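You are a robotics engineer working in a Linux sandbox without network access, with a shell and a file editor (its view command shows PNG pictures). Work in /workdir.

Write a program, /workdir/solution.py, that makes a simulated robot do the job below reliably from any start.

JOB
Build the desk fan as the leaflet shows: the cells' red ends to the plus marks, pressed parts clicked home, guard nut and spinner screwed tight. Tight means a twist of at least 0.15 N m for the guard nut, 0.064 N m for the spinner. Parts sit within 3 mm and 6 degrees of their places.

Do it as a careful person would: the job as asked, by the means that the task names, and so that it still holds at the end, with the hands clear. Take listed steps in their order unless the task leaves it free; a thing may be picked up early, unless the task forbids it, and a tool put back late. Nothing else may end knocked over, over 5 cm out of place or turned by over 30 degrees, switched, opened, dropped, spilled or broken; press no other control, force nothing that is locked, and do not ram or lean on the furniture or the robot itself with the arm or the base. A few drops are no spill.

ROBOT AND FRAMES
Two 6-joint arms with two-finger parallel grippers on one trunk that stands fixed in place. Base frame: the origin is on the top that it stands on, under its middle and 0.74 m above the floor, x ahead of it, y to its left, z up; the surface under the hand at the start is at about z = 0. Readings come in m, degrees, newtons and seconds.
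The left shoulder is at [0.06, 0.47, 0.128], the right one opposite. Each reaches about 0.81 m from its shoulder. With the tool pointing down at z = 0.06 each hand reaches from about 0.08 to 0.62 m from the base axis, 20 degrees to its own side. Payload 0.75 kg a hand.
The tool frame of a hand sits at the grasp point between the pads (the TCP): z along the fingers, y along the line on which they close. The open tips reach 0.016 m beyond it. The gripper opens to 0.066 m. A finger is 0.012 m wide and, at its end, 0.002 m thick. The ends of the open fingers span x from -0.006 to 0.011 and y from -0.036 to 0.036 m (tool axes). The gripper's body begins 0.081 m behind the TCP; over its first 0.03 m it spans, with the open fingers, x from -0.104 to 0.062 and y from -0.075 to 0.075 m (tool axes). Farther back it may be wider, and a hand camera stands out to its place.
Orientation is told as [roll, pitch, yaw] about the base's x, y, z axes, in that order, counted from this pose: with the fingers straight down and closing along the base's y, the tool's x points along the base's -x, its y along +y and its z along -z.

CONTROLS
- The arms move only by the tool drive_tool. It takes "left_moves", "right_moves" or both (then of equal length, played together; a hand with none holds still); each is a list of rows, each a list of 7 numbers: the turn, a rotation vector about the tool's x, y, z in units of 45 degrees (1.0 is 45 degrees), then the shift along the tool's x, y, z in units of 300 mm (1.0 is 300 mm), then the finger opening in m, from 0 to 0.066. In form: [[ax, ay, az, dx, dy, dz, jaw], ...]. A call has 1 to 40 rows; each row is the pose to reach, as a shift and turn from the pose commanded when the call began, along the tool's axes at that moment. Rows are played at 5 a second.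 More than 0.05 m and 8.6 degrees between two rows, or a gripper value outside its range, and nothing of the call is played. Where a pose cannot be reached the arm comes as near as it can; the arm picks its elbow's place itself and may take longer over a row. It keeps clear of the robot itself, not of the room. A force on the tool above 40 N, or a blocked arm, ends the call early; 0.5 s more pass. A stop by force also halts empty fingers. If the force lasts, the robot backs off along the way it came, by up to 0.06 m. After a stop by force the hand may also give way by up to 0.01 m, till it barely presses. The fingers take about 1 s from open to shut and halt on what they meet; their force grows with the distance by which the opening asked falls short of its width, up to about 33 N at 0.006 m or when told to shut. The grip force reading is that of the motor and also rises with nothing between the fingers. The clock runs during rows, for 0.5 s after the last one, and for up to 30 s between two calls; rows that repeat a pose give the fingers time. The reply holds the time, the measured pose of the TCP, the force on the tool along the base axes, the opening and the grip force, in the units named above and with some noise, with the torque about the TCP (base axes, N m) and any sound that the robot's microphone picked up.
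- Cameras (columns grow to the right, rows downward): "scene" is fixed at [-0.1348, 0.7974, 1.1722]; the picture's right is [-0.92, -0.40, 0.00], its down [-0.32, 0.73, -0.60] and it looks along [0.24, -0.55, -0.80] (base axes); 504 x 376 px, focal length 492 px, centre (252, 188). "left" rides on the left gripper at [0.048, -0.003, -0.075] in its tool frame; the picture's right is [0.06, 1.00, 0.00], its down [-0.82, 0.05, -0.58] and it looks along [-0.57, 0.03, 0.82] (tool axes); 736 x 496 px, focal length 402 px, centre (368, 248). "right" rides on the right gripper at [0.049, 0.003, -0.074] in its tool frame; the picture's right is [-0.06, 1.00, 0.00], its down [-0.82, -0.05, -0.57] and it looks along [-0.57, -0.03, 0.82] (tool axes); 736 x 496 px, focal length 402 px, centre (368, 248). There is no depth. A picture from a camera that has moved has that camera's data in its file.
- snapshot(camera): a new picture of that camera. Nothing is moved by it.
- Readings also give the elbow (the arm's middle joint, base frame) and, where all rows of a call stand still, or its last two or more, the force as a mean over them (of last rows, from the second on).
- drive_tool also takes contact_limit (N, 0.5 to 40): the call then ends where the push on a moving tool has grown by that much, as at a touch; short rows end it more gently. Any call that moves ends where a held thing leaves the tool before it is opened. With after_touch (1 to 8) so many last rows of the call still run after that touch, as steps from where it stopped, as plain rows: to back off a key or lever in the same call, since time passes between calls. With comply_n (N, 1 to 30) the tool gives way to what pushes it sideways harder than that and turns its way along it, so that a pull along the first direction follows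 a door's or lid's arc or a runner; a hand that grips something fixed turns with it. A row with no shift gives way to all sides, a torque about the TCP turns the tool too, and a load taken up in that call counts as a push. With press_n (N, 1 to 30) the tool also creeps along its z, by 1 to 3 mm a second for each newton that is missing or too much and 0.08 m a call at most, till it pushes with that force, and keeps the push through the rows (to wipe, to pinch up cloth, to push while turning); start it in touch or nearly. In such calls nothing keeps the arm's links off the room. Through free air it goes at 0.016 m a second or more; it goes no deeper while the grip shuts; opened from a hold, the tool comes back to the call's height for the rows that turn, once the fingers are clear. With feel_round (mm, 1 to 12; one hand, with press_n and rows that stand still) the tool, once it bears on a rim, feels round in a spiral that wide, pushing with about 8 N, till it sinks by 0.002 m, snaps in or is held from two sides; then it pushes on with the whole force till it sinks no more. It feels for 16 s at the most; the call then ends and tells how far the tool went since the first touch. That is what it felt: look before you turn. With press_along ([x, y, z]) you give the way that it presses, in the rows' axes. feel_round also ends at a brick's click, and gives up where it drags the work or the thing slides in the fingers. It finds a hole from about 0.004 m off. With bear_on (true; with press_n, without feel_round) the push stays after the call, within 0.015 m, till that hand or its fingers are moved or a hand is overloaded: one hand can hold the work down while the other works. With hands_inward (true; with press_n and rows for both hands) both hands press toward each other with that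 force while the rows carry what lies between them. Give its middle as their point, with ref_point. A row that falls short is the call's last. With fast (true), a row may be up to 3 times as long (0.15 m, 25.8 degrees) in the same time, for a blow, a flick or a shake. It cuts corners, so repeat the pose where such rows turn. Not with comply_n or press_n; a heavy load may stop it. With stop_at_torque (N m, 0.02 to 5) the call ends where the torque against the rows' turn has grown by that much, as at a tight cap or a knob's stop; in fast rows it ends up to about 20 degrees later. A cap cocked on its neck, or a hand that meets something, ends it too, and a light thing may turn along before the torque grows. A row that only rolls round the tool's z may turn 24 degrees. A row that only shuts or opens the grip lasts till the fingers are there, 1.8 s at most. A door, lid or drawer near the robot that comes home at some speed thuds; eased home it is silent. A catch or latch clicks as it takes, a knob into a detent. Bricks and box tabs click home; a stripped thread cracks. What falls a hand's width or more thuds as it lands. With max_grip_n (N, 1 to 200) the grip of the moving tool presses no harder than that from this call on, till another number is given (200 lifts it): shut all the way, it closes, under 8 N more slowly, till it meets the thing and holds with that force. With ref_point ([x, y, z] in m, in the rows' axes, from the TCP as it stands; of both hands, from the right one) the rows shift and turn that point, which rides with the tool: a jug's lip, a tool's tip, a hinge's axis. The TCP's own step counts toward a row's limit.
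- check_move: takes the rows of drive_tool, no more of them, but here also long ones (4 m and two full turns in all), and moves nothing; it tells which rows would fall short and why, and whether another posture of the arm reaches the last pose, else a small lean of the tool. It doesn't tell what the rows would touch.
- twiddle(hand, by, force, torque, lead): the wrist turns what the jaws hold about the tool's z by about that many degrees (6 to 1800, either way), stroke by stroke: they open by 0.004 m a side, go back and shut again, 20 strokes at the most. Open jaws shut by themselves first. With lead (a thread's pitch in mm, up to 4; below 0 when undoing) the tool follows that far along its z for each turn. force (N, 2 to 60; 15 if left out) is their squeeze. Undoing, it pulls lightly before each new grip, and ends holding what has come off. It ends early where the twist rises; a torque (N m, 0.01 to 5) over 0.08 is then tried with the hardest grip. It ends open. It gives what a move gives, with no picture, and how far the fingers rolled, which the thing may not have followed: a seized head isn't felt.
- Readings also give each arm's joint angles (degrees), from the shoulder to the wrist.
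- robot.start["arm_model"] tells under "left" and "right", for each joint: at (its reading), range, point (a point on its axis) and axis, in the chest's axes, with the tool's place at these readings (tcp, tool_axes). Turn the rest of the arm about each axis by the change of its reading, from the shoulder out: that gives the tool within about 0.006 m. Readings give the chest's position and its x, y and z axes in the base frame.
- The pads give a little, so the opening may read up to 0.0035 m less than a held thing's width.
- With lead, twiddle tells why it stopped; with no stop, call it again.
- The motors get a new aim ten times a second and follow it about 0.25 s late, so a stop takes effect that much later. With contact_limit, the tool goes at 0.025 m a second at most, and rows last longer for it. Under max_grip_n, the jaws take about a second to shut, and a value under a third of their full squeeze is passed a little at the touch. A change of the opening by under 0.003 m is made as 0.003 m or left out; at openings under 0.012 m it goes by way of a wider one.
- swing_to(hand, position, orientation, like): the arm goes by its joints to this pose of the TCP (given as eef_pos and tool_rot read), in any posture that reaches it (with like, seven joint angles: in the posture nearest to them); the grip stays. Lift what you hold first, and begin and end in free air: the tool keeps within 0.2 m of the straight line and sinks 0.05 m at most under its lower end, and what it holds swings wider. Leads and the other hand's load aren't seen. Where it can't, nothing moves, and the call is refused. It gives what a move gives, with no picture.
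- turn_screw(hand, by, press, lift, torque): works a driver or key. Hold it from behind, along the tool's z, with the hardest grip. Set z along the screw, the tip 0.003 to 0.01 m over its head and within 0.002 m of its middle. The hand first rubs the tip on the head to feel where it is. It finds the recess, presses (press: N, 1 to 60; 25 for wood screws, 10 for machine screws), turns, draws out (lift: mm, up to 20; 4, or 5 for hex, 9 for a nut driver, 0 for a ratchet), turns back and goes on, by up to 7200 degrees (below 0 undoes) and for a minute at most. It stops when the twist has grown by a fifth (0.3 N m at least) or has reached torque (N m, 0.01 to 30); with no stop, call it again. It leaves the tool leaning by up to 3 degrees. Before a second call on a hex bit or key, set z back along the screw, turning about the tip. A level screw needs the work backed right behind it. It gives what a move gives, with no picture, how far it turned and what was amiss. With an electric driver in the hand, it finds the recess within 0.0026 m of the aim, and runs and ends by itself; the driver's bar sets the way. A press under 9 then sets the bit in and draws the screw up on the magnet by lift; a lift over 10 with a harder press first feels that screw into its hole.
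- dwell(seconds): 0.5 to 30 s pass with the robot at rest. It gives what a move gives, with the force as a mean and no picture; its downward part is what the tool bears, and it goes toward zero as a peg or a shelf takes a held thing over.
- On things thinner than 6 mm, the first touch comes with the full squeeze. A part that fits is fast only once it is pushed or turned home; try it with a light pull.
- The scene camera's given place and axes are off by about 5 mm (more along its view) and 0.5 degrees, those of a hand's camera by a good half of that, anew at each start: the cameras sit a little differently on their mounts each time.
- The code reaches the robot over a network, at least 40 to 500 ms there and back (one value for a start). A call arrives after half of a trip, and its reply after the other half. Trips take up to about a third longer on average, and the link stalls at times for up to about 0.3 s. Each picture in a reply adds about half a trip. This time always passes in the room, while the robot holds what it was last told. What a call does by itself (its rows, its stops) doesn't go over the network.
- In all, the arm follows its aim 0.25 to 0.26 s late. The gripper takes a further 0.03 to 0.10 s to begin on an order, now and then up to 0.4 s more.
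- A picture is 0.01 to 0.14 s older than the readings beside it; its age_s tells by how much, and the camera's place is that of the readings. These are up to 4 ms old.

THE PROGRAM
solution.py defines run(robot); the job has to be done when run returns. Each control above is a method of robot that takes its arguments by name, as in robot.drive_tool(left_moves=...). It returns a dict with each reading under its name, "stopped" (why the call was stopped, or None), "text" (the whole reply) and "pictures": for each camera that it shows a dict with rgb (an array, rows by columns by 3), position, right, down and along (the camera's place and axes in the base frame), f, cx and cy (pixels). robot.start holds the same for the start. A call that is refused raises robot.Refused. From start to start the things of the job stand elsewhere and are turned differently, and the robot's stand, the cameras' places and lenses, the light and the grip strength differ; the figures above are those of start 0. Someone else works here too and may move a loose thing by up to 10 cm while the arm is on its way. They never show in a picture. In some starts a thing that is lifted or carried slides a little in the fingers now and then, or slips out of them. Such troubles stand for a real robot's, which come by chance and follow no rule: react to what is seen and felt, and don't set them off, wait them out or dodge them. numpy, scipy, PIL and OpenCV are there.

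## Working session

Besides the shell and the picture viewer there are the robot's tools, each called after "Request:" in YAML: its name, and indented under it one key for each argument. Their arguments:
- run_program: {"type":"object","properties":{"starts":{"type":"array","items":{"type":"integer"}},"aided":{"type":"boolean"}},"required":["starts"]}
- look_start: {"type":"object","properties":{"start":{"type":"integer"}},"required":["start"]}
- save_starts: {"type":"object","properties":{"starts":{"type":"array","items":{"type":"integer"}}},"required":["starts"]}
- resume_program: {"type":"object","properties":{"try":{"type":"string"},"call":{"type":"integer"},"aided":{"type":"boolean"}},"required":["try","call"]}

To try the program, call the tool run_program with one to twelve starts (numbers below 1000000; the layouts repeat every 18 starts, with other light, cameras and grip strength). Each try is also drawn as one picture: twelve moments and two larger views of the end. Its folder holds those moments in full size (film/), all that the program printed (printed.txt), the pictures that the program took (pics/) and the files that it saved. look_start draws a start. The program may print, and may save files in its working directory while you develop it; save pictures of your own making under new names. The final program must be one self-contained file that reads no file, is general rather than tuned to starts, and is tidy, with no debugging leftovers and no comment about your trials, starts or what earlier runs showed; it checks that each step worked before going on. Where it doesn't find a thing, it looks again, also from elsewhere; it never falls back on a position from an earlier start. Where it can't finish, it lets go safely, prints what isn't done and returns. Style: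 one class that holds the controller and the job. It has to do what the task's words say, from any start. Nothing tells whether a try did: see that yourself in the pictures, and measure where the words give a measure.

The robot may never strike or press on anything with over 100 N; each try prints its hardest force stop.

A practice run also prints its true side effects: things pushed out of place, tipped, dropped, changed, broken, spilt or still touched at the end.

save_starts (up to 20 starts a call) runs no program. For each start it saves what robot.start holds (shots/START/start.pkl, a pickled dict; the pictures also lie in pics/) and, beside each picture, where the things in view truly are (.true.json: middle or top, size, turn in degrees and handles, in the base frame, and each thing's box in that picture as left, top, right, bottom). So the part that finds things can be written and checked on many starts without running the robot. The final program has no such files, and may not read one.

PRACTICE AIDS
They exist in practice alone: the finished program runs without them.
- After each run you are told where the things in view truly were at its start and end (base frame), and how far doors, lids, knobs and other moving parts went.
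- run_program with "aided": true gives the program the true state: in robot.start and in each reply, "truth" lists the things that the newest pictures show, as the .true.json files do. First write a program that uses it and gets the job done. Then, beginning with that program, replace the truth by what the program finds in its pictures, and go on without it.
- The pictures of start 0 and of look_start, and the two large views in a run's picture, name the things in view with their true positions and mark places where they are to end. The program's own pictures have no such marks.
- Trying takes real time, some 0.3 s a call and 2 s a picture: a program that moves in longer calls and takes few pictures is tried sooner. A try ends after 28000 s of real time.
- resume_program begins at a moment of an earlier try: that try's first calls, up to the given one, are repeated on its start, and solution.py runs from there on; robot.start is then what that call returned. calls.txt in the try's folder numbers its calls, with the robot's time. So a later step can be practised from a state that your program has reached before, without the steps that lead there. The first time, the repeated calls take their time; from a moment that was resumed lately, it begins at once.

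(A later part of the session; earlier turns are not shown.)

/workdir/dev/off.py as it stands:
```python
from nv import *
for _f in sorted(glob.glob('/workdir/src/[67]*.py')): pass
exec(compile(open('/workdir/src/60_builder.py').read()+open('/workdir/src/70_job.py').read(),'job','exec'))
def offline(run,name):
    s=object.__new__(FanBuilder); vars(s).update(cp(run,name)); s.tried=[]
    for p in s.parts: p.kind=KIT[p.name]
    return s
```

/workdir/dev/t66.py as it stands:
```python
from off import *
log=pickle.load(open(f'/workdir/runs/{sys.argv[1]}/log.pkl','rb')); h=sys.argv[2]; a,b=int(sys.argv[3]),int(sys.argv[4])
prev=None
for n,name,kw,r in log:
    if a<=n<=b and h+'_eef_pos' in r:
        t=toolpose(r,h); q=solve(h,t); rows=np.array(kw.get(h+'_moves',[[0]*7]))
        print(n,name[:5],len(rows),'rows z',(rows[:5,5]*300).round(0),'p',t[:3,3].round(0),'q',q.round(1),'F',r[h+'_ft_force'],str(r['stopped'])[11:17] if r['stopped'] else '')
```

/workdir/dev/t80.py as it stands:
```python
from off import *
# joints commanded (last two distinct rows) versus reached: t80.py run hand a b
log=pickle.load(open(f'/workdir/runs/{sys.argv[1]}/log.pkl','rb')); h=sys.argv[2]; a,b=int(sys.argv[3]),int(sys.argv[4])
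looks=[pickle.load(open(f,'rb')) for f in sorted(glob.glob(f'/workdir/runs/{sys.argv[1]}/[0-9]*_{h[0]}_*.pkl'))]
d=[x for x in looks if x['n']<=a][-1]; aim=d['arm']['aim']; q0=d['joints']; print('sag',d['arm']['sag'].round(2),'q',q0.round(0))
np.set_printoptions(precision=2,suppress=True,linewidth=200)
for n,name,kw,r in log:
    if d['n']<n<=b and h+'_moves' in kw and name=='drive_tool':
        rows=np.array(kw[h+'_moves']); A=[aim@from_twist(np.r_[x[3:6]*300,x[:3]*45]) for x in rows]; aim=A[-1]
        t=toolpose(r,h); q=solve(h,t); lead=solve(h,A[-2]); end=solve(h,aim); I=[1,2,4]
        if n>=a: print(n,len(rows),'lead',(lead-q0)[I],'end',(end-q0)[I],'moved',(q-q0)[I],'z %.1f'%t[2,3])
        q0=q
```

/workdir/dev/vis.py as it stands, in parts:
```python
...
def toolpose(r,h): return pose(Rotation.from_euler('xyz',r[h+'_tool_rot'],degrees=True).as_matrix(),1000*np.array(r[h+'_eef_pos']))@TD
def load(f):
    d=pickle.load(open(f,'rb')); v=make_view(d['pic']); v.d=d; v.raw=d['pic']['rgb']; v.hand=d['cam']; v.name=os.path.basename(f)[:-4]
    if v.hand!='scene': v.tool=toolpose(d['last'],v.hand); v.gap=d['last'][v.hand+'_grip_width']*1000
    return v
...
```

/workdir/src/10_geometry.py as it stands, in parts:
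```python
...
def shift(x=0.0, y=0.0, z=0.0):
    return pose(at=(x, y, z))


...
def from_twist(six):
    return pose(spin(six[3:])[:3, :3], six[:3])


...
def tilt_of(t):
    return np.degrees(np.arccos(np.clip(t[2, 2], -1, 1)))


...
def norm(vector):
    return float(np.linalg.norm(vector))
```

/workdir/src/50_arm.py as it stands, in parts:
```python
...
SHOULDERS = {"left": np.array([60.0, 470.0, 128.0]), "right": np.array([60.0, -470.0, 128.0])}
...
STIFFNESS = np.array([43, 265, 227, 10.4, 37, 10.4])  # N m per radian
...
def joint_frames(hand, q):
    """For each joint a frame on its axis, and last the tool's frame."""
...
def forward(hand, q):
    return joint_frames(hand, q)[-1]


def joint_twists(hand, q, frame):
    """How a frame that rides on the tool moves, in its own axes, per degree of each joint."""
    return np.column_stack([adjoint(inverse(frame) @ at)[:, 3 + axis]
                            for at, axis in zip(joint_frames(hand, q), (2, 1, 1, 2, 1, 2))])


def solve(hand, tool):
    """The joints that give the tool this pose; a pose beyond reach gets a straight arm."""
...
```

```bash
cd /workdir/dev; export OMP_NUM_THREADS=1; python t80.py 033_start338 right 909 924; python t66.py 033_start338 right 909 924; echo; python t80.py 033_start338 right 959 976;  echo; python t80.py 033_start326 right 324 349; echo;  python t80.py 033_start331 right 415 434
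```

```text
sag [ 0.11 -1.82 -0.48 -0.04  0.24  0.22] q [ 63.  44.  35.  -3. 104.  64.]
910 3 lead [-3.66  1.67 -1.35] end [-2.61  1.28 -1.35] moved [-0.6   1.69 -1.37] z 158.2
911 3 lead [-0.8  -0.44  0.6 ] end [-1.85 -0.44  0.6 ] moved [ 0.01 -0.73  1.05] z 161.9
912 3 lead [-3.15  1.18 -1.57] end [-2.1   0.79 -1.57] moved [-0.19  1.1  -1.37] z 157.9
913 3 lead [-1.91 -0.19  0.27] end [-1.91 -0.19  0.27] moved [-0.08  0.17  0.25] z 157.8
914 3 lead [-1.86 -0.29 -0.62] end [-1.86 -0.29 -0.62] moved [ 0.12 -0.43  0.22] z 158.8
915 3 lead [-0.72 -0.05 -0.79] end [-1.77 -0.05 -0.79] moved [ 0.11 -0.42 -0.26] z 159.9
916 3 lead [-0.57  0.2   0.37] end [-1.62  0.2   0.37] moved [-0.14  0.51  0.39] z 158.7
917 3 lead [-0.47 -0.1  -0.88] end [-1.52 -0.1  -0.88] moved [-0.07  0.63 -0.79] z 156.1
918 3 lead [-3.07  1.58 -1.62] end [-2.02  1.19 -1.62] moved [-0.75  1.54 -1.33] z 155.2
919 3 lead [-0.06 -0.46  0.3 ] end [-1.11 -0.46  0.3 ] moved [ 0.38 -0.64  0.62] z 154.9
920 3 lead [ 0.05 -0.46 -0.03] end [-1.   -0.46 -0.03] moved [ 0.27 -0.58  0.4 ] z 155.3
921 3 lead [-3.13  2.07 -1.96] end [-2.08  1.68 -1.96] moved [-0.51  0.95 -0.91] z 155.3
922 3 lead [-1.53 -0.46  0.36] end [-1.53 -0.46  0.36] moved [-0.07  0.08  0.09] z 155.6
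923 5 lead [-0.13  0.15 -0.  ] end [-0.13  0.15 -0.  ] moved [ 0.28 -0.4   0.38] z 155.0
924 5 lead [-0.48 -0.07 -0.03] end [-0.48 -0.07 -0.03] moved [ 0.42 -0.42  0.46] z 153.3
910 drive 3 rows z [-5. -5.  3.] p [312.   5. 158.] q [ 63.4  43.5  36.3  -3.8 102.4  64.3] F [1.1, 3.8, -1.0] 
911 drive 3 rows z [11. 11.  1.] p [309.   4. 162.] q [ 63.7  43.5  35.6  -3.8 103.4  64.5] F [-6.4, -14.0, -7.2] 
912 drive 3 rows z [-7. -7.  1.] p [310.   6. 158.] q [ 63.4  43.3  36.7  -3.4 102.1  64.5] F [5.4, 12.5, 2.2] 
913 drive 3 rows z [1. 1. 1.] p [311.   4. 158.] q [ 63.3  43.3  36.9  -3.3 102.3  64.2] F [3.6, 7.8, 0.0] 
914 drive 3 rows z [-0. -0. -0.] p [311.   4. 159.] q [ 63.3  43.4  36.4  -3.3 102.5  64.3] F [-3.4, -5.9, -3.8] 
915 drive 3 rows z [11. 11.  1.] p [312.   6. 160.] q [ 63.3  43.5  36.   -3.3 102.3  64.3] F [-7.1, -15.1, -7.4] 
916 drive 3 rows z [11. 11.  2.] p [311.   4. 159.] q [ 63.3  43.4  36.5  -3.4 102.6  64.3] F [7.3, 16.1, 5.6] 
917 drive 3 rows z [11. 11.  1.] p [311.   4. 156.] q [ 63.3  43.3  37.2  -3.4 101.9  64.3] F [-6.7, -11.9, -6.5] 
918 drive 3 rows z [-3. -3.  4.] p [311.   5. 155.] q [ 63.3  42.5  38.7  -3.3 100.5  64.3] F [-1.4, -0.7, -1.1] 
919 drive 3 rows z [11. 11.  1.] p [311.   4. 155.] q [ 63.3  42.9  38.1  -3.3 101.2  64.4] F [8.1, 17.7, 11.9] 
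920 drive 3 rows z [11. 11.  1.] p [311.   5. 155.] q [ 63.3  43.2  37.5  -3.1 101.5  64.5] F [-6.4, -10.8, -3.7] 
921 drive 3 rows z [-7. -7.  0.] p [311.   5. 155.] q [ 63.5  42.7  38.4  -3.6 100.6  64.5] F [-5.5, -12.5, -2.6] 
922 drive 3 rows z [-6. -6. -6.] p [311.   5. 156.] q [ 63.5  42.6  38.5  -3.7 100.7  64.5] F [-7.0, -12.4, -6.3] 
923 drive 5 rows z [ 5. 11. 16. 16. 16.] p [311.   4. 155.] q [ 63.4  42.9  38.1  -3.6 101.1  64.5] F [-10.9, -19.8, -3.2] 
924 drive 5 rows z [-1. -3. -4. -4. -4.] p [311.   4. 153.] q [ 63.4  43.3  37.7  -3.6 101.6  64.5] F [-9.0, -15.9, -5.3] 

sag [ 0.02 -2.24  0.24  0.05 -0.34 -0.07] q [ 64.  44.  35.  -4. 104.  65.]
960 3 lead [-3.98  2.54 -1.84] end [-2.93  2.15 -1.84] moved [-1.2   3.07 -2.19] z 159.2
961 3 lead [-0.75 -0.49  0.25] end [-1.8  -0.49  0.25] moved [ 0.12 -0.56  0.62] z 161.0
962 3 lead [-0.57 -0.16 -0.5 ] end [-1.62 -0.16 -0.5 ] moved [-0.09  0.12 -0.4 ] z 161.2
963 3 lead [-0.31 -0.23  0.45] end [-1.36 -0.23  0.45] moved [0.05 0.09 0.35] z 160.3
964 3 lead [-0.26 -0.29 -0.58] end [-1.31 -0.29 -0.58] moved [-0.02  0.5  -0.95] z 157.9
965 3 lead [-1.39 -0.57  0.83] end [-1.39 -0.57  0.83] moved [-0.06  0.94 -0.27] z 153.6
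966 3 lead [ 0.08 -3.25  2.08] end [-0.97 -2.86  2.08] moved [ 0.03 -1.16  1.32] z 159.4
967 3 lead [ 0.04 -1.48 -0.27] end [-1.01 -1.48 -0.27] moved [ 0.06  0.04 -0.67] z 158.6
968 3 lead [ 0.38 -1.5   0.95] end [-0.67 -1.5   0.95] moved [0.1  0.18 0.3 ] z 156.8
969 3 lead [-1.09 -1.5   0.07] end [-1.09 -1.5   0.07] moved [ 0.08 -0.17 -0.22] z 156.9
970 3 lead [ 0.38 -1.5   0.62] end [-0.67 -1.5   0.62] moved [ 0.3  -0.57  0.48] z 157.0
971 3 lead [-2.78  1.03 -1.37] end [-1.73  0.64 -1.37] moved [-0.64  1.44 -1.42] z 155.6
972 3 lead [-1.09 -1.5   1.06] end [-1.09 -1.5   1.06] moved [ 0.15 -0.43  0.63] z 156.4
973 3 lead [-2.39  0.5  -0.96] end [-1.34  0.11 -0.96] moved [-0.37  0.75 -0.95] z 156.0
974 3 lead [-1.09 -1.5   1.12] end [-1.09 -1.5   1.12] moved [ 0.04 -0.16  0.44] z 156.5
975 5 lead [ 0.31 -0.89  0.62] end [ 0.31 -0.89  0.62] moved [ 0.5  -0.73  0.68] z 155.6
976 5 lead [-0.04 -1.11  0.62] end [-0.04 -1.11  0.62] moved [ 0.34 -0.62  0.5 ] z 155.6

sag [-0.08 -1.36 -0.26  0.05  0.1  -0.04] q [70. 33. 64. -2. 83. 69.]
325 3 lead [-0.2   0.69 -0.69] end [-1.25  0.3  -0.69] moved [-0.03  0.94 -0.72] z 109.0
326 3 lead [-0.06 -0.48 -0.31] end [-1.11 -0.48 -0.31] moved [-0.01  0.04 -0.35] z 108.9
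327 3 lead [ 0.03 -0.51  0.25] end [-1.02 -0.51  0.25] moved [ 0.44 -0.1   0.26] z 105.4
328 3 lead [-2.7  -0.45 -0.25] end [-1.65 -0.45 -0.25] moved [ 0.02 -0.09 -0.19] z 105.7
329 3 lead [-2.86 -0.4   0.58] end [-1.81 -0.4   0.58] moved [-0.06  0.07  0.37] z 105.9
330 3 lead [-2.96 -0.44 -0.47] end [-1.91 -0.44 -0.47] moved [-0.26  0.07 -0.63] z 107.9
331 3 lead [-1.65 -0.48  0.73] end [-1.65 -0.48  0.73] moved [-0.02  0.15  0.09] z 107.3
332 3 lead [-1.64 -0.57  0.33] end [-1.64 -0.57  0.33] moved [-0.05 -0.05  0.51] z 108.0
333 3 lead [-1.61 -0.54 -0.54] end [-1.61 -0.54 -0.54] moved [ 0.01 -0.02 -0.7 ] z 108.1
334 3 lead [-1.62 -0.52  0.76] end [-1.62 -0.52  0.76] moved [ 0.   -0.06  0.44] z 108.4
335 3 lead [-0.12 -0.49 -0.27] end [-1.17 -0.49 -0.27] moved [-0.05  0.15 -0.46] z 108.1
336 3 lead [-1.62 -0.49  0.6 ] end [-1.62 -0.49  0.6 ] moved [ 0.02 -0.07  0.28] z 108.3
337 3 lead [-0.01 -0.49 -0.2 ] end [-1.06 -0.49 -0.2 ] moved [ 0.3  -0.12  0.08] z 106.2
338 3 lead [-0.12 -0.49 -0.19] end [-1.17 -0.49 -0.19] moved [-0.03  0.23 -0.26] z 105.3
339 3 lead [-1.62 -0.49  0.15] end [-1.62 -0.49  0.15] moved [ 0.02 -0.05  0.03] z 105.4
340 3 lead [-0.01 -0.49 -0.2 ] end [-1.06 -0.49 -0.2 ] moved [ 0.2  -0.07 -0.12] z 104.0
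341 3 lead [-1.62 -0.49  0.57] end [-1.62 -0.49  0.57] moved [ 0.01 -0.02  0.05] z 104.0
342 3 lead [-0.12 -0.49  0.46] end [-1.17 -0.49  0.46] moved [-0.02  0.1   0.36] z 103.6
343 3 lead [-1.62 -0.49 -0.33] end [-1.62 -0.49 -0.33] moved [-0.06  0.08 -0.12] z 103.7
344 3 lead [-0.01 -0.49 -0.5 ] end [-1.06 -0.49 -0.5 ] moved [ 0.04 -0.1  -0.16] z 103.9
345 3 lead [ 0.11 -0.49 -0.28] end [-0.94 -0.49 -0.28] moved [-0.04  0.08 -0.14] z 103.8
346 5 lead [-0.24  0.13  0.2 ] end [-0.24  0.13  0.2 ] moved [0.03 0.04 0.02] z 103.3
347 5 lead [0.2  0.42 0.1 ] end [0.2  0.42 0.1 ] moved [ 0.02  0.03 -0.04] z 103.0
348 5 lead [0.64 0.72 0.09] end [0.64 0.72 0.09] moved [-0.09  0.16 -0.16] z 103.0

sag [ 0.03 -1.21 -0.37 -0.05  0.07 -0.08] q [66. 35. 60.  4. 89. 62.]
416 3 lead [-2.74  1.57 -1.97] end [-1.69  1.18 -1.97] moved [-0.09  1.89 -2.4 ] z 108.8
417 3 lead [-2.94 -0.58  0.92] end [-1.89 -0.58  0.92] moved [-0.09 -0.09  0.73] z 110.2
418 3 lead [-3.   -0.53 -0.51] end [-1.95 -0.53 -0.51] moved [-0.04 -0.13 -0.76] z 111.1
419 3 lead [-1.8  -0.45  0.95] end [-1.8  -0.45  0.95] moved [-0.07  0.12  0.44] z 111.2
420 3 lead [-1.76 -0.52 -0.06] end [-1.76 -0.52 -0.06] moved [ 0.02 -0.02 -0.22] z 111.1
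421 3 lead [-0.28 -0.51  0.36] end [-1.33 -0.51  0.36] moved [0.07 0.05 0.37] z 110.3
422 3 lead [-1.77 -0.51 -0.16] end [-1.77 -0.51 -0.16] moved [ 0.05 -0.08 -0.29] z 110.2
423 3 lead [-0.28 -0.51  0.02] end [-1.33 -0.51  0.02] moved [ 0.05  0.06 -0.11] z 109.4
424 3 lead [-0.17 -0.51  0.01] end [-1.22 -0.51  0.01] moved [ 0.02 -0.07  0.04] z 109.5
425 3 lead [-1.77 -0.51  0.68] end [-1.77 -0.51  0.68] moved [ 0.08 -0.18  0.67] z 109.8
426 3 lead [-3.02  1.38 -1.97] end [-1.97  0.99 -1.97] moved [-0.2   1.33 -1.94] z 104.6
427 3 lead [-0.28 -0.51  0.04] end [-1.33 -0.51  0.04] moved [ 0.   -0.02  0.02] z 104.7
428 3 lead [-0.17 -0.51  0.01] end [-1.22 -0.51  0.01] moved [ 0.03 -0.06  0.06] z 104.7
429 3 lead [-0.06 -0.51 -0.03] end [-1.11 -0.51 -0.03] moved [ 0.06 -0.16  0.15] z 105.0
430 3 lead [-1.77 -0.51  0.66] end [-1.77 -0.51  0.66] moved [-0.03 -0.1   0.38] z 105.8
431 5 lead [-0.39  0.11  0.17] end [-0.39  0.11  0.17] moved [-0.03  0.08 -0.03] z 105.6
432 5 lead [0.06 0.41 0.11] end [0.06 0.41 0.11] moved [ 0.04 -0.05  0.05] z 105.5
433 5 lead [0.5  0.71 0.1 ] end [0.5  0.71 0.1 ] moved [-0.02  0.33 -0.54] z 103.9
```

```bash
cd /workdir/dev; export OMP_NUM_THREADS=1; cat off.py | head -30; cat > t81.py <<'EOF'
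from off import *
# collect (lead - reached) for all rested moves
out=[]
for run in sorted(glob.glob('/workdir/runs/03[23]_*')):
    log=pickle.load(open(run+'/log.pkl','rb'))
    for h in ('left','right'):
        anchors={}
        for f in sorted(glob.glob(f'{run}/[0-9]*_{h[0]}_*.pkl')):
            d=pickle.load(open(f,'rb')); anchors[d['n']]=(d['arm']['aim'],d['held'],d['arm']['sag'])
        keys=sorted(anchors); aim=None; q0=None; ki=0; held=None
        for n,name,kw,r in log:
            while ki<len(keys) and keys[ki]<n: aim,held,sag=anchors[keys[ki]]; ki+=1
            if name=='swing_to' and kw.get('hand')==h: aim=None
            if name=='drive_tool' and h+'_moves' in kw and aim is not None:
                rows=np.array(kw[h+'_moves']); A=[aim@from_twist(np.r_[x[3:6]*300,x[:3]*45]) for x in rows]; prev=solve(h,aim); aim=A[-1]
                q=solve(h,toolpose(r,h))
                if r['stopped']: aim=None
                elif len(rows)>=3 and np.allclose(rows[-2],rows[-3]) and not np.allclose(rows[-1,:6],rows[-2,:6]) and q0 is not None:
                    lead=solve(h,A[-2]); end=solve(h,A[-1])
                    out.append(dict(run=run[-8:],h=h,n=n,rows=len(rows),q0=q0,q=q,lead=lead,end=end,prev=prev,held=held,gap=r[h+'_grip_width'],jaw=rows[-1,6],sag=sag,F=r[h+'_ft_force']))
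            if h+'_eef_pos' in r: q0=solve(h,toolpose(r,h))
    print(run,len(out),flush=True)
pickle.dump(out,open('leads.pkl','wb'))
EOF
time python t81.py
```

```text
from nv import *
for _f in sorted(glob.glob('/workdir/src/[67]*.py')): pass
exec(compile(open('/workdir/src/60_builder.py').read()+open('/workdir/src/70_job.py').read(),'job','exec'))
def offline(run,name):
    s=object.__new__(FanBuilder); vars(s).update(cp(run,name)); s.tried=[]
    for p in s.parts: p.kind=KIT[p.name]
    return s
/workdir/runs/032_start293 441
/workdir/runs/032_start296 899
/workdir/runs/032_start297 1380
/workdir/runs/032_start298 1857
/workdir/runs/032_start301 2358
/workdir/runs/032_start304 2785
/workdir/runs/032_start311 3271
/workdir/runs/032_start314 3729
/workdir/runs/033_start324 4175
/workdir/runs/033_start325 4631
/workdir/runs/033_start326 5064
/workdir/runs/033_start327 5513
/workdir/runs/033_start328 5942
/workdir/runs/033_start330 6453
/workdir/runs/033_start331 6968
/workdir/runs/033_start336 7398
/workdir/runs/033_start338 7890
real	0m20.429s
user	0m16.146s
sys	0m1.817s
```

```bash
cd /workdir/dev; export OMP_NUM_THREADS=1; python -c "import matplotlib; print(matplotlib.__version__)"; cat > t82.py <<'EOF'
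from off import *
D=pickle.load(open('leads.pkl','rb'))
np.set_printoptions(precision=2,suppress=True,linewidth=200)
for j,nm in ((0,'waist'),(1,'shoulder'),(2,'elbow'),(4,'wrist')):
    print(nm)
    for lo,hi in ((0,250),(250,330),(330,400),(400,470),(470,540),(540,700)):
        row=[]
        for sg in (1,-1):
            for big in ((0.25,1.5),(1.5,200)):
                v=[]
                for d in D:
                    t=forward(d['h'],d['q']); r=norm(t[:2,3]-SHOULDERS[d['h']][:2])
                    dirn=np.sign(d['lead'][j]-d['end'][j]) if j in (1,2) else np.sign(d['q'][j]-d['q0'][j])
                    if lo<r<=hi and d['held']!='foot' and dirn==sg and big[0]<sg*(d['q'][j]-d['q0'][j])<big[1]: v.append(d['lead'][j]-d['q'][j])
                row.append('%+d %s n%4d %s'%(sg,'sml' if big[0]<1 else 'big',len(v),np.percentile(v,[10,50,90]) if v else ''))
        print(' ',lo,hi,' | '.join(row))
EOF
time python t82.py
```

```text
waist
  0 250 +1 sml n  52 [-0.24  0.01  0.28] | +1 big n  17 [-0.24  0.19  0.3 ] | -1 sml n  54 [-0.27 -0.01  0.12] | -1 big n  31 [-0.29 -0.14  0.07]
  250 330 +1 sml n  65 [-0.14  0.02  0.2 ] | +1 big n  55 [-0.1   0.03  0.26] | -1 sml n  63 [-0.24 -0.07  0.08] | -1 big n  52 [-0.25 -0.12  0.03]
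  330 400 +1 sml n  52 [-0.09  0.05  0.15] | +1 big n  69 [-0.03  0.08  0.23] | -1 sml n  50 [-0.19 -0.05  0.03] | -1 big n  72 [-0.27 -0.1   0.06]
  400 470 +1 sml n  65 [-0.02  0.08  0.27] | +1 big n 189 [-0.02  0.13  0.26] | -1 sml n  76 [-0.2  -0.07  0.06] | -1 big n 176 [-0.25 -0.09  0.07]
  470 540 +1 sml n 204 [-0.02  0.07  0.17] | +1 big n 171 [-0.    0.11  0.24] | -1 sml n 150 [-0.18 -0.06  0.05] | -1 big n 195 [-0.23 -0.1   0.05]
  540 700 +1 sml n   9 [0.   0.09 0.1 ] | +1 big n  19 [-0.01  0.1   0.2 ] | -1 sml n   9 [-0.15 -0.02  0.02] | -1 big n  15 [-0.31 -0.09  0.06]
shoulder
  0 250 +1 sml n 112 [0.01 0.24 0.5 ] | +1 big n 128 [-0.02  0.24  0.48] | -1 sml n   6 [-1.59 -1.57 -1.4 ] | -1 big n  59 [-1.66 -1.37 -1.07]
  250 330 +1 sml n 185 [-0.04  0.14  0.33] | +1 big n 143 [-0.16  0.12  0.34] | -1 sml n   5 [-1.85 -1.72 -1.59] | -1 big n 132 [-2.01 -1.68 -1.42]
  330 400 +1 sml n 169 [-0.2  -0.    0.17] | +1 big n 173 [-0.24 -0.02  0.21] | -1 sml n   7 [-2.26 -2.23 -2.1 ] | -1 big n 142 [-2.35 -2.07 -1.87]
  400 470 +1 sml n 436 [-0.3  -0.12  0.07] | +1 big n 334 [-0.33 -0.12  0.11] | -1 sml n  42 [-3.41 -2.4  -2.14] | -1 big n 225 [-2.55 -2.28 -1.95]
  470 540 +1 sml n 670 [-0.58 -0.31 -0.05] | +1 big n 403 [-0.51 -0.22  0.03] | -1 sml n 512 [-2.99 -2.67 -2.29] | -1 big n 138 [-2.91 -2.6  -2.32]
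  540 700 +1 sml n  55 [-0.75 -0.51 -0.16] | +1 big n  42 [-0.67 -0.37 -0.07] | -1 sml n  36 [-3.45 -2.93 -2.39] | -1 big n  10 [-3.34 -2.96 -2.62]
elbow
  0 250 +1 sml n  77 [-0.05  0.13  0.32] | +1 big n 102 [-0.07  0.14  0.32] | -1 sml n   0  | -1 big n  56 [-0.98 -0.8  -0.58]
  250 330 +1 sml n 124 [-0.06  0.14  0.36] | +1 big n 169 [-0.12  0.1   0.33] | -1 sml n   3 [-1.07 -0.76 -0.51] | -1 big n  86 [-1.   -0.8  -0.63]
  330 400 +1 sml n 115 [-0.15  0.06  0.27] | +1 big n 148 [-0.2   0.05  0.26] | -1 sml n   2 [-0.66 -0.58 -0.5 ] | -1 big n 147 [-1.03 -0.78 -0.53]
  400 470 +1 sml n 222 [-0.2   0.02  0.3 ] | +1 big n 209 [-0.13  0.09  0.34] | -1 sml n   5 [-0.94 -0.76 -0.43] | -1 big n 360 [-1.09 -0.8  -0.5 ]
  470 540 +1 sml n 585 [-0.44  0.02  0.4 ] | +1 big n 588 [-0.39 -0.01  0.33] | -1 sml n 330 [-1.17 -0.71 -0.2 ] | -1 big n 507 [-1.19 -0.76 -0.26]
  540 700 +1 sml n  50 [-0.85  0.03  0.41] | +1 big n  62 [-0.74 -0.1   0.57] | -1 sml n  26 [-0.97 -0.26  0.21] | -1 big n  36 [-1.38 -0.72  0.06]
wrist
  0 250 +1 sml n   6 [-0.18 -0.04  0.04] | +1 big n  57 [-0.06  0.15  0.4 ] | -1 sml n  96 [-0.42 -0.17  0.07] | -1 big n 145 [-0.44 -0.21  0.05]
  250 330 +1 sml n  13 [-0.26 -0.01  0.24] | +1 big n 114 [0.02 0.18 0.37] | -1 sml n 143 [-0.39 -0.18  0.03] | -1 big n 216 [-0.43 -0.2   0.03]
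  330 400 +1 sml n  34 [-0.11  0.07  0.23] | +1 big n 143 [-0.12  0.11  0.3 ] | -1 sml n 128 [-0.32 -0.12  0.1 ] | -1 big n 215 [-0.37 -0.15  0.03]
  400 470 +1 sml n 106 [-0.29 -0.03  0.15] | +1 big n 346 [-0.23  0.04  0.35] | -1 sml n 403 [-0.34 -0.12  0.08] | -1 big n 328 [-0.37 -0.11  0.2 ]
  470 540 +1 sml n1022 [-0.26  0.03  0.33] | +1 big n 530 [-0.33  0.04  0.35] | -1 sml n1187 [-0.33 -0.06  0.2 ] | -1 big n 771 [-0.32 -0.04  0.24]
  540 700 +1 sml n  44 [-0.42 -0.06  0.22] | +1 big n  44 [-0.55  0.11  0.42] | -1 sml n  98 [-0.35 -0.01  0.29] | -1 big n  73 [-0.43 -0.05  0.3 ]Traceback (most recent call last):
  File "<string>", line 1, in <module>
    import matplotlib; print(matplotlib.__version__)
    ^^^^^^^^^^^^^^^^^
ModuleNotFoundError: No module named 'matplotlib'

real	1m14.940s
user	1m14.835s
sys	0m0.048s
```

```bash
cd /workdir/dev; export OMP_NUM_THREADS=1; cat > t83.py <<'EOF'
from off import *
D=pickle.load(open('leads.pkl','rb'))
np.set_printoptions(precision=3,suppress=True,linewidth=200)
def feats(d):
    F=joint_frames(d['h'],d['q']); u=np.array([np.cos(np.radians(d['q'][0])),np.sin(np.radians(d['q'][0])),0])
    return np.array([(F[k][:3,3]-F[0][:3,3])@u for k in (2,4,6)])/300   # elbow, wrist, tcp
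for d in D: d['x']=feats(d)
for j in (1,2):
    S=[d for d in D if d['held']!='foot' and np.sign(d['lead'][j]-d['end'][j])*(d['q'][j]-d['q0'][j])>1.0 and abs(d['lead'][j]-d['end'][j])>.1]
    sg=np.array([np.sign(d['lead'][j]-d['end'][j]) for d in S]); y=np.array([d['lead'][j]-d['q'][j] for d in S]); x=np.array([d['x'] for d in S])
    if j==2: x=x[:,1:]-x[:,:1]
    for name,X in (('const',np.c_[np.ones(len(S)),sg]),('full',np.c_[np.ones(len(S)),x,sg,sg[:,None]*x]),('wrist',np.c_[np.ones(len(S)),x[:,-2],sg,sg*x[:,-2]])):
        w=np.ones(len(S))
        for _ in range(5):
            c=np.linalg.lstsq(X*w[:,None],y*w,rcond=None)[0]; r=y-X@c; w=1/np.sqrt(1+(r/0.3)**2)
        print(j,name,c,'mad',1.48*np.median(abs(r)),len(S))
        if name=='full':
            for run in sorted({d['run'] for d in S}):
                print('   ',run,*['%s %+.2f/%+.2f (%.2f)'%(h[0],*[np.median(r[m&(sg==s)]) for s in (1,-1)],1.48*np.median(abs(r[m&(sg==1)]-np.median(r[m&(sg==1)])))) for h in ('left','right') for m in [np.array([d['run']==run and d['h']==h for d in S])]])
            for held in sorted({str(d['held']) for d in S}):
                m=np.array([str(d['held'])==held for d in S]); print('   ',held,m.sum(),'%+.2f/%+.2f'%tuple(np.median(r[m&(sg==s)]) for s in (1,-1)),end=';')
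            print()
            for lo,hi in ((0,40),(40,50),(50,65),(65,90),(90,180)):
                m=np.array([lo<d['q'][2]<=hi for d in S]); print('   elbow',lo,hi,m.sum(),*['%+.2f(%.2f)'%(np.median(r[m&(sg==s)]),np.std(r[m&(sg==s)])) for s in (1,-1)])
EOF
time python t83.py 2>&1 | grep -v Warn
```

```text
1 const [-1.147  1.062] mad 0.3078002310913699 2171
1 full [-0.105 -0.317 -0.421 -0.257  0.855  0.526  0.032 -0.039] mad 0.17590612839363864 2171
    start293 l -0.02/+0.20 (0.17) r +0.09/-0.08 (0.18)
    start296 l +0.02/-0.03 (0.16) r +0.06/-0.08 (0.10)
    start297 l +0.07/-0.00 (0.23) r +0.07/+0.02 (0.24)
    start298 l +0.03/+0.03 (0.12) r -0.00/+0.05 (0.24)
    start301 l +0.04/+0.12 (0.21) r -0.09/-0.07 (0.22)
    start304 l -0.02/-0.02 (0.10) r +0.01/-0.13 (0.21)
    start311 l -0.05/+0.07 (0.15) r +0.02/+0.02 (0.09)
    start314 l -0.06/+0.02 (0.15) r +0.06/-0.07 (0.21)
    start324 l +0.00/-0.14 (0.16) r +0.03/-0.09 (0.19)
    start325 l -0.03/-0.03 (0.16) r -0.01/-0.03 (0.11)
    start326 l +0.01/-0.08 (0.15) r +0.08/-0.03 (0.14)
    start327 l -0.11/+0.06 (0.22) r -0.05/+0.00 (0.23)
    start328 l +0.05/+0.08 (0.11) r -0.03/+0.00 (0.10)
    start330 l +0.05/-0.06 (0.22) r -0.06/+0.13 (0.18)
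    start331 l +0.00/-0.02 (0.15) r -0.06/+0.12 (0.15)
    start336 l -0.06/+0.10 (0.13) r +0.01/+0.03 (0.11)
    start338 l +0.00/+0.09 (0.20) r +0.03/+0.02 (0.20)
    None 1392 +0.01/-0.00;    back guard 29 +0.00/+0.07;    cap 53 -0.03/+0.01;    cell 173 -0.03/-0.01;    clip 90 -0.05/+0.06;    front guard 49 +0.01/-0.06;    knob 69 +0.04/+0.03;    lid 73 -0.01/-0.01;    nut 23 +0.10/+0.02;    pod 67 -0.01/+0.09;    propeller 40 -0.06/+0.02;    spinner 54 -0.01/+0.08;    yoke 59 +0.06/-0.10;
   elbow 0 40 105 -0.02(0.34) +0.15(0.41)
   elbow 40 50 80 +0.02(0.24) +0.06(0.32)
   elbow 50 65 288 -0.01(0.19) +0.02(0.27)
   elbow 65 90 540 +0.02(0.18) -0.00(0.26)
   elbow 90 180 1158 -0.00(0.19) -0.01(0.18)
1 wrist [ 0.112 -0.943  0.509  0.421] mad 0.18082735668279132 2171
2 const [-0.36   0.411] mad 0.23295006731397422 2910
2 full [-0.274 -0.124  0.028  0.715 -0.196 -0.136] mad 0.22941779977812932 2910
    start293 l -0.04/-0.10 (0.23) r -0.06/-0.09 (0.26)
    start296 l -0.17/-0.05 (0.20) r +0.06/-0.01 (0.18)
    start297 l +0.01/+0.09 (0.28) r +0.01/-0.22 (0.27)
    start298 l -0.01/-0.08 (0.20) r -0.03/+0.03 (0.30)
    start301 l -0.16/-0.02 (0.31) r -0.05/+0.02 (0.27)
    start304 l -0.09/-0.11 (0.21) r +0.03/-0.02 (0.18)
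    start311 l +0.00/-0.00 (0.14) r -0.04/+0.07 (0.16)
    start314 l +0.15/+0.27 (0.22) r +0.10/+0.08 (0.31)
    start324 l -0.01/+0.03 (0.14) r +0.00/+0.11 (0.15)
    start325 l +0.06/-0.12 (0.11) r +0.00/-0.03 (0.15)
    start326 l -0.01/-0.01 (0.16) r -0.02/-0.01 (0.18)
    start327 l +0.18/-0.08 (0.24) r +0.00/+0.16 (0.34)
    start328 l -0.02/+0.04 (0.13) r +0.08/+0.06 (0.23)
    start330 l -0.02/-0.09 (0.23) r +0.02/-0.00 (0.33)
    start331 l +0.05/+0.11 (0.15) r +0.01/+0.04 (0.14)
    start336 l -0.07/-0.10 (0.16) r +0.01/-0.16 (0.24)
    start338 l +0.01/-0.06 (0.18) r -0.02/+0.06 (0.24)
    None 1554 +0.00/+0.00;    back guard 57 +0.06/-0.12;    cap 108 +0.08/+0.17;    cell 197 +0.02/+0.02;    clip 210 -0.02/-0.01;    front guard 114 -0.04/+0.11;    knob 89 -0.05/-0.02;    lid 66 +0.02/+0.04;    nut 77 -0.00/-0.00;    pod 103 +0.00/-0.06;    propeller 136 -0.11/-0.12;    spinner 104 +0.03/+0.06;    yoke 95 +0.10/-0.06;
   elbow 0 40 144 -0.17(0.53) +0.05(0.69)
   elbow 40 50 190 -0.07(0.38) +0.11(0.38)
   elbow 50 65 763 -0.02(0.31) +0.06(0.33)
   elbow 65 90 708 +0.01(0.24) -0.07(0.29)
   elbow 90 180 1105 +0.02(0.18) -0.00(0.19)
2 wrist [-0.239 -0.134  0.638 -0.25 ] mad 0.23016991296008774 2910
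real	0m1.426s
user	0m1.316s
sys	0m0.052s
```

```bash
cd /workdir/dev; export OMP_NUM_THREADS=1; cat > t84.py <<'EOF'
from off import *
D=pickle.load(open('leads.pkl','rb'))
np.set_printoptions(precision=3,suppress=True,linewidth=200)
def feats(d):
    F=joint_frames(d['h'],d['q']); u=np.array([np.cos(np.radians(d['q'][0])),np.sin(np.radians(d['q'][0])),0])
    return np.array([(F[k][:3,3]-F[0][:3,3])@u for k in (2,4,6)])/1000
for d in D: d['x']=feats(d)
j=1
S=[d for d in D if d['held']!='foot' and np.sign(d['lead'][j]-d['end'][j])*(d['q'][j]-d['q0'][j])>1.0 and abs(d['lead'][j]-d['end'][j])>.1]
sg=np.array([np.sign(d['lead'][j]-d['end'][j]) for d in S]); y=np.array([d['lead'][j]-d['q'][j] for d in S]); x=np.array([d['x'] for d in S])
for wts in ((1,1,1),(1,1,0.5),(2,1,1),(1,2,1),(1.2,1.6,1)):
    L=x@wts/sum(wts); X=np.c_[np.ones(len(S)),L,sg,sg*L]; w=np.ones(len(S))
    for _ in range(5):
        c=np.linalg.lstsq(X*w[:,None],y*w,rcond=None)[0]; r=y-X@c; w=1/np.sqrt(1+(r/0.3)**2)
    lev=np.array([tilt_of(forward(d['h'],d['q']))<120 for d in S])
    print(wts,c,1.48*np.median(abs(r)),'level',lev.sum(),[np.median(r[lev&(sg==s)]).round(2) for s in (1,-1)])
    if wts==(1,1,1): C=c
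print('foot')
for j in (1,2,4):
  for s in (1,-1):
    rows=[]
    for d in D:
        dirn=np.sign(d['lead'][j]-d['end'][j]) if j<3 else np.sign(d['q'][j]-d['q0'][j])
        if d['held']=='foot' and d['jaw']==0 and dirn==s and s*(d['q'][j]-d['q0'][j])>0.5 and forward(d['h'],d['q'])[2,3]>35:
            L=d['x'].mean(); m=(C[0]+C[1]*L+s*(C[2]+C[3]*L)) if j==1 else (-0.36+s*0.41) if j==2 else 0
            lever=-joint_twists(d['h'],d['q'],shift(*forward(d['h'],d['q'])[:3,3]))[2,j]*57.3/1000
            rows.append((d['lead'][j]-d['q'][j]-m,np.degrees(lever/STIFFNESS[j])))
    rows=np.array(rows); print(j,s,len(rows),np.median(rows,0),rows.std(0),'N',np.median(rows[:,0]/rows[:,1]))
print('level poses')
for j in (0,2,3,4,5):
  for s in (1,-1):
    v=[d['lead'][j]-d['q'][j] for d in D if tilt_of(forward(d['h'],d['q']))<120 and s*(d['q'][j]-d['q0'][j])>0.5]
    print(j,s,len(v),np.percentile(v,[10,50,90]) if v else '',end=' | ')
  print()
print('down poses')
for j in (0,2,3,4,5):
  for s in (1,-1):
    v=[d['lead'][j]-d['q'][j] for d in D if d['held']!='foot' and d['q'][2]>60 and tilt_of(forward(d['h'],d['q']))>160 and s*(d['q'][j]-d['q0'][j])>2]
    print(j,s,len(v),np.percentile(v,[10,50,90]) if v else '',end=' | ')
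  print()
EOF
time python t84.py 2>&1 | grep -v Warn; grep -n "sag\|SAG\|PLAY" ../src/*.py | cut -c1-170
```

```text
(1, 1, 1) [-0.094 -3.369  0.61   1.479] 0.18061159049323577 level 96 [np.float64(0.09), np.float64(-0.0)]
(1, 1, 0.5) [-0.143 -3.423  0.634  1.502] 0.1805766363005185 level 96 [np.float64(0.08), np.float64(-0.03)]
(2, 1, 1) [-0.221 -3.476  0.671  1.517] 0.18115730805046584 level 96 [np.float64(0.1), np.float64(0.06)]
(1, 2, 1) [-0.033 -3.329  0.58   1.47 ] 0.17998906952201052 level 96 [np.float64(0.06), np.float64(-0.08)]
(1.2, 1.6, 1) [-0.08  -3.368  0.603  1.482] 0.18043708614654178 level 96 [np.float64(0.08), np.float64(-0.05)]
foot
1 1 31 [-0.56   0.107] [0.162 0.002] N -5.3609521581244
1 -1 1 [-0.783  0.106] [0. 0.] N -7.414572219308073
2 1 28 [-0.324  0.071] [0.289 0.003] N -4.538198290000897
2 -1 1 [-0.414  0.076] [0. 0.] N -5.482717434274344
4 1 19 [-0.02  -0.011] [0.174 0.024] N -2.1299928439297244
4 -1 44 [-0.007 -0.008] [0.202 0.019] N 1.5831921361152843
level poses
0 1 52 [-0.079  0.143  0.323] | 0 -1 84 [-0.258 -0.068  0.141] | 
2 1 59 [-0.253  0.125  0.411] | 2 -1 68 [-1.096 -0.749 -0.433] | 
3 1 61 [-0.491  0.02   0.311] | 3 -1 69 [-0.706 -0.42   0.194] | 
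4 1 64 [0.062 0.339 0.668] | 4 -1 72 [-0.248  0.083  0.558] | 
5 1 41 [-0.3   -0.026  0.321] | 5 -1 65 [-0.322 -0.027  0.324] | 
down poses
0 1 288 [-0.034  0.108  0.252] | 0 -1 310 [-0.258 -0.107  0.051] | 
2 1 601 [-0.21   0.079  0.302] | 2 -1 862 [-1.068 -0.768 -0.097] | 
3 1 75 [-0.07   0.139  0.298] | 3 -1 46 [-0.261 -0.127  0.054] | 
4 1 732 [-0.183  0.091  0.34 ] | 4 -1 959 [-0.386 -0.155  0.086] | 
5 1 328 [-0.116  0.103  0.287] | 5 -1 380 [-0.316 -0.103  0.134] | 
../src/50_arm.py:10:PLAY = np.array([0.14, 1.05, 0.39, 0.13, 0.25, 0.2])
../src/50_arm.py:11:SAG = np.array([0, -1.0, -0.3, 0, 0, 0])
../src/60_builder.py:68:                               offsets=np.zeros(12), doubt=np.diag(OFFSET_SIGMAS ** 2), sag=SAG.copy(),
../src/60_builder.py:123:        arm.aim, arm.adrift = forward(arm.name, self.read_joints(arm) + arm.sag), True
../src/60_builder.py:144:        """Takes the joints along a path, leading each by its sag and its play, and rests them there."""
../src/60_builder.py:147:        for q in np.clip(path, *JOINT_ENDS + arm.offsets[:6] - arm.sag + np.outer((1, -1), PLAY)):
../src/60_builder.py:150:            aims.append(here - arm.offsets[:6] + arm.sag + heading * PLAY)
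../src/60_builder.py:152:            aims += aims[-1:] * (rest - 1) + [aims[-1] - heading * PLAY * (0, 1, 1, 0, 0, 0)]
../src/60_builder.py:158:            arm.sag = np.clip(arm.sag + trust * (here - self.joints(arm)), SAG - 2, SAG + 2)
../src/60_builder.py:220:        play = arm.sag + PLAY * np.where(np.abs(levers) > 0.05, np.sign(levers), 0)
real	0m16.076s
user	0m15.975s
sys	0m0.064s
```

```bash
cd /workdir; sed -n '/^def kind/,$p' src/30_parts.py | cut -c1-200 | head -90
```

```text
def kind(piece, colour, blocks, period, holds, seats=(), entry=0.0, top=None, parent="foot", probes=(), key=None,
         clicks=False, force=3, spring=0.0, thread=None, stall=5.0, perch=0.0, opening=12.0, lean=40):
    """What is known of a kind of part.

    period: the turn after which it looks the same (0 if round); seats: its poses in the foot's frame;
    entry: how far over its seat it first meets the fan; stall: how far over it a light push may leave it;
    perch: how far over its seat it rests till it clicks; top: the gap, height and yaw of fingers that press on it;
    force: the hardest push in N that it gets while it is held; spring: how far a spring at its -x end has to give;
    thread: its pitch and the twist in N m that it is tightened to; opening: how far the fingers open to leave it;
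    lean: how far they may lean while they fit it; probes: telling places and their colours;
    key: the small pieces by which alone its turn shows."""
    blocks = np.array(blocks, float)
    radius = (np.hypot(*(np.abs(blocks[:, :2]) + blocks[:, 2:4] - blocks[:, 4:5]).T) + blocks[:, 4]).max()
    return SimpleNamespace(shape=piece, built=piece, colour=colour, blocks=blocks, period=period, grips=holds,
                           seats=seats, entry=entry, top=top, parent=parent, probes=probes, key=key, clicks=clicks,
                           force=force, spring=spring, thread=thread, stall=stall, perch=perch, opening=opening, lean=lean,
                           turns=range(0, 360, period or 20), count=max(len(seats), 1), height=blocks[:, 5].max(),
                           radius=radius, core=blocks[0, 2:4].min(), rim=rim_points(blocks))


def on_axis(z, x=0.0):
    return shift(x, 33, z)


DOWN = np.diag([-1.0, 1.0, -1.0, 1.0])
TIPS = shift(3, 0, 17)
ALL_ROUND = range(0, 360, 20)
CRADLE = 4.0
KIT = {
    "foot": kind(foot_shape(), PALE, [block(62, 68, 20, 10), block(17, 13, 34, at=(0, 33)), disc(4, 30, (48, 54))], 360,
                 grips(24.4, 23, at=(0, 33))),
    "cell": kind(cell_shape(), BLUE, [block(33, 9.2, 18)], 360, grips(18.2, 7, lift=-3),
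                 [shift(0, -43.5, 11), shift(0, -16.5, 11)], 11, (40, 18, 90), clicks=True, force=15, spring=0.9, stall=3.5,
                 perch=2, opening=5, lean=10, probes=[((27.5, 0, 16), RED), ((-24, 0, 16), BLUE)]),
    "lid": kind(lid_shape(), PALE, [block(40, 29.5, 19)], 180, grips(59, 10),
                [shift(0, -30, 15)], 7, (20, 18, 0), clicks=True, force=23, probes=[((0, 0, 18), PALE)]),
    "knob": kind(knob_shape(), DARK, [disc(11, 14)], 0, grips(22, 6, ALL_ROUND),
                 [shift(48, 54, 22)], 10, (4, 13.7, 0), clicks=True, force=23, probes=[((0, 4, 14), DARK)]),
    "yoke": kind(yoke_shape(), PALE, [block(35, 11, 59)], 180, grips(21.6, 15),
                 [on_axis(21)], 16, (4, 21.3, 0), clicks=True, force=27, stall=7),
    "pod": kind(pod_shape(), PALE, [disc(26, 45), block(37, 4, 27), disc(11, 88)], 180,
                grips(52, 28) + grips(52, 28, (30, 150, 210, 330), cost=4),
                [on_axis(47.8)], 15, (38, 44.4, 0), "yoke", clicks=True, force=27, stall=7),
    "back guard": kind(back_guard_shape(), PALE, [disc(66, 32), block(85, 9, 45)], 180,
                       grips(3.2, 20, at=(0, 64.4)) + grips(3.2, 20, at=(0, -64.4)),
                       [on_axis(91.3)], 15, (38, 2.7, 0), "pod", stall=3.5, probes=[((0, 0, 1), MAT)]),
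    "nut": kind(nut_shape(), PALE, [disc(19, 11)], 0, grips(38, 3, ALL_ROUND),
                [on_axis(94.3)], 14, (28, 10.5, 0), "pod", thread=(1.25, 0.17), stall=10, opening=10),
    "propeller": kind(propeller_shape(), TEAL, [disc(16, 20), disc(57, 13)], 120, grips(28, 12.5, range(52, 360, 60)),
                      [on_axis(108.3)], 28, (16, 19.7, 0), "pod", force=7, stall=6),
    "spinner": kind(spinner_shape(), PALE, [disc(11, 16)], 0, grips(22, 6, ALL_ROUND),
                    [on_axis(127.9)], 9, (4, 16, 0), "pod", thread=(0.84, 0.09), stall=7, opening=10,
                    probes=[((0, 0, 16), PALE)]),
    "front guard": kind(front_guard_shape(), PALE, [disc(66, 30), disc(19, 42), block(86, 9, 5)], 180,
                        grips(37.8, 30) + grips(37.8, 30, (20, 160, 200, 340), cost=6),
                        [on_axis(123.0)], 14, (20, 35.3, 0), "back guard", stall=2.5, probes=[((0, 10, 35), PALE)],
                        key=front_guard_ears()),
    "clip": kind(clip_shape(), ORANGE, [disc(7.5, 14)], 0, grips(15, 6, ALL_ROUND),
                 [on_axis(127.2, 77), on_axis(127.2, -77)], 9, None, "back guard", clicks=True, stall=5.5, perch=2.2),
    "cap": kind(cap_shape(), TEAL, [disc(19, 10)], 0, grips(38, 2.5, ALL_ROUND),
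                [on_axis(158.8)], 7, (10, 9.9, 0), "front guard", clicks=True, force=23, probes=[((0, 0, 10), TEAL)]),
}
for kind_name, kind_of_part in KIT.items():
    kind_of_part.name = kind_name
# Once on its shaft the propeller may turn, so only its hub is looked for, and its blades may hide anything.
KIT["propeller"].built = shape(propeller_hub(), tubes=[(0, 0, 14, 56, 1, 12)])
```

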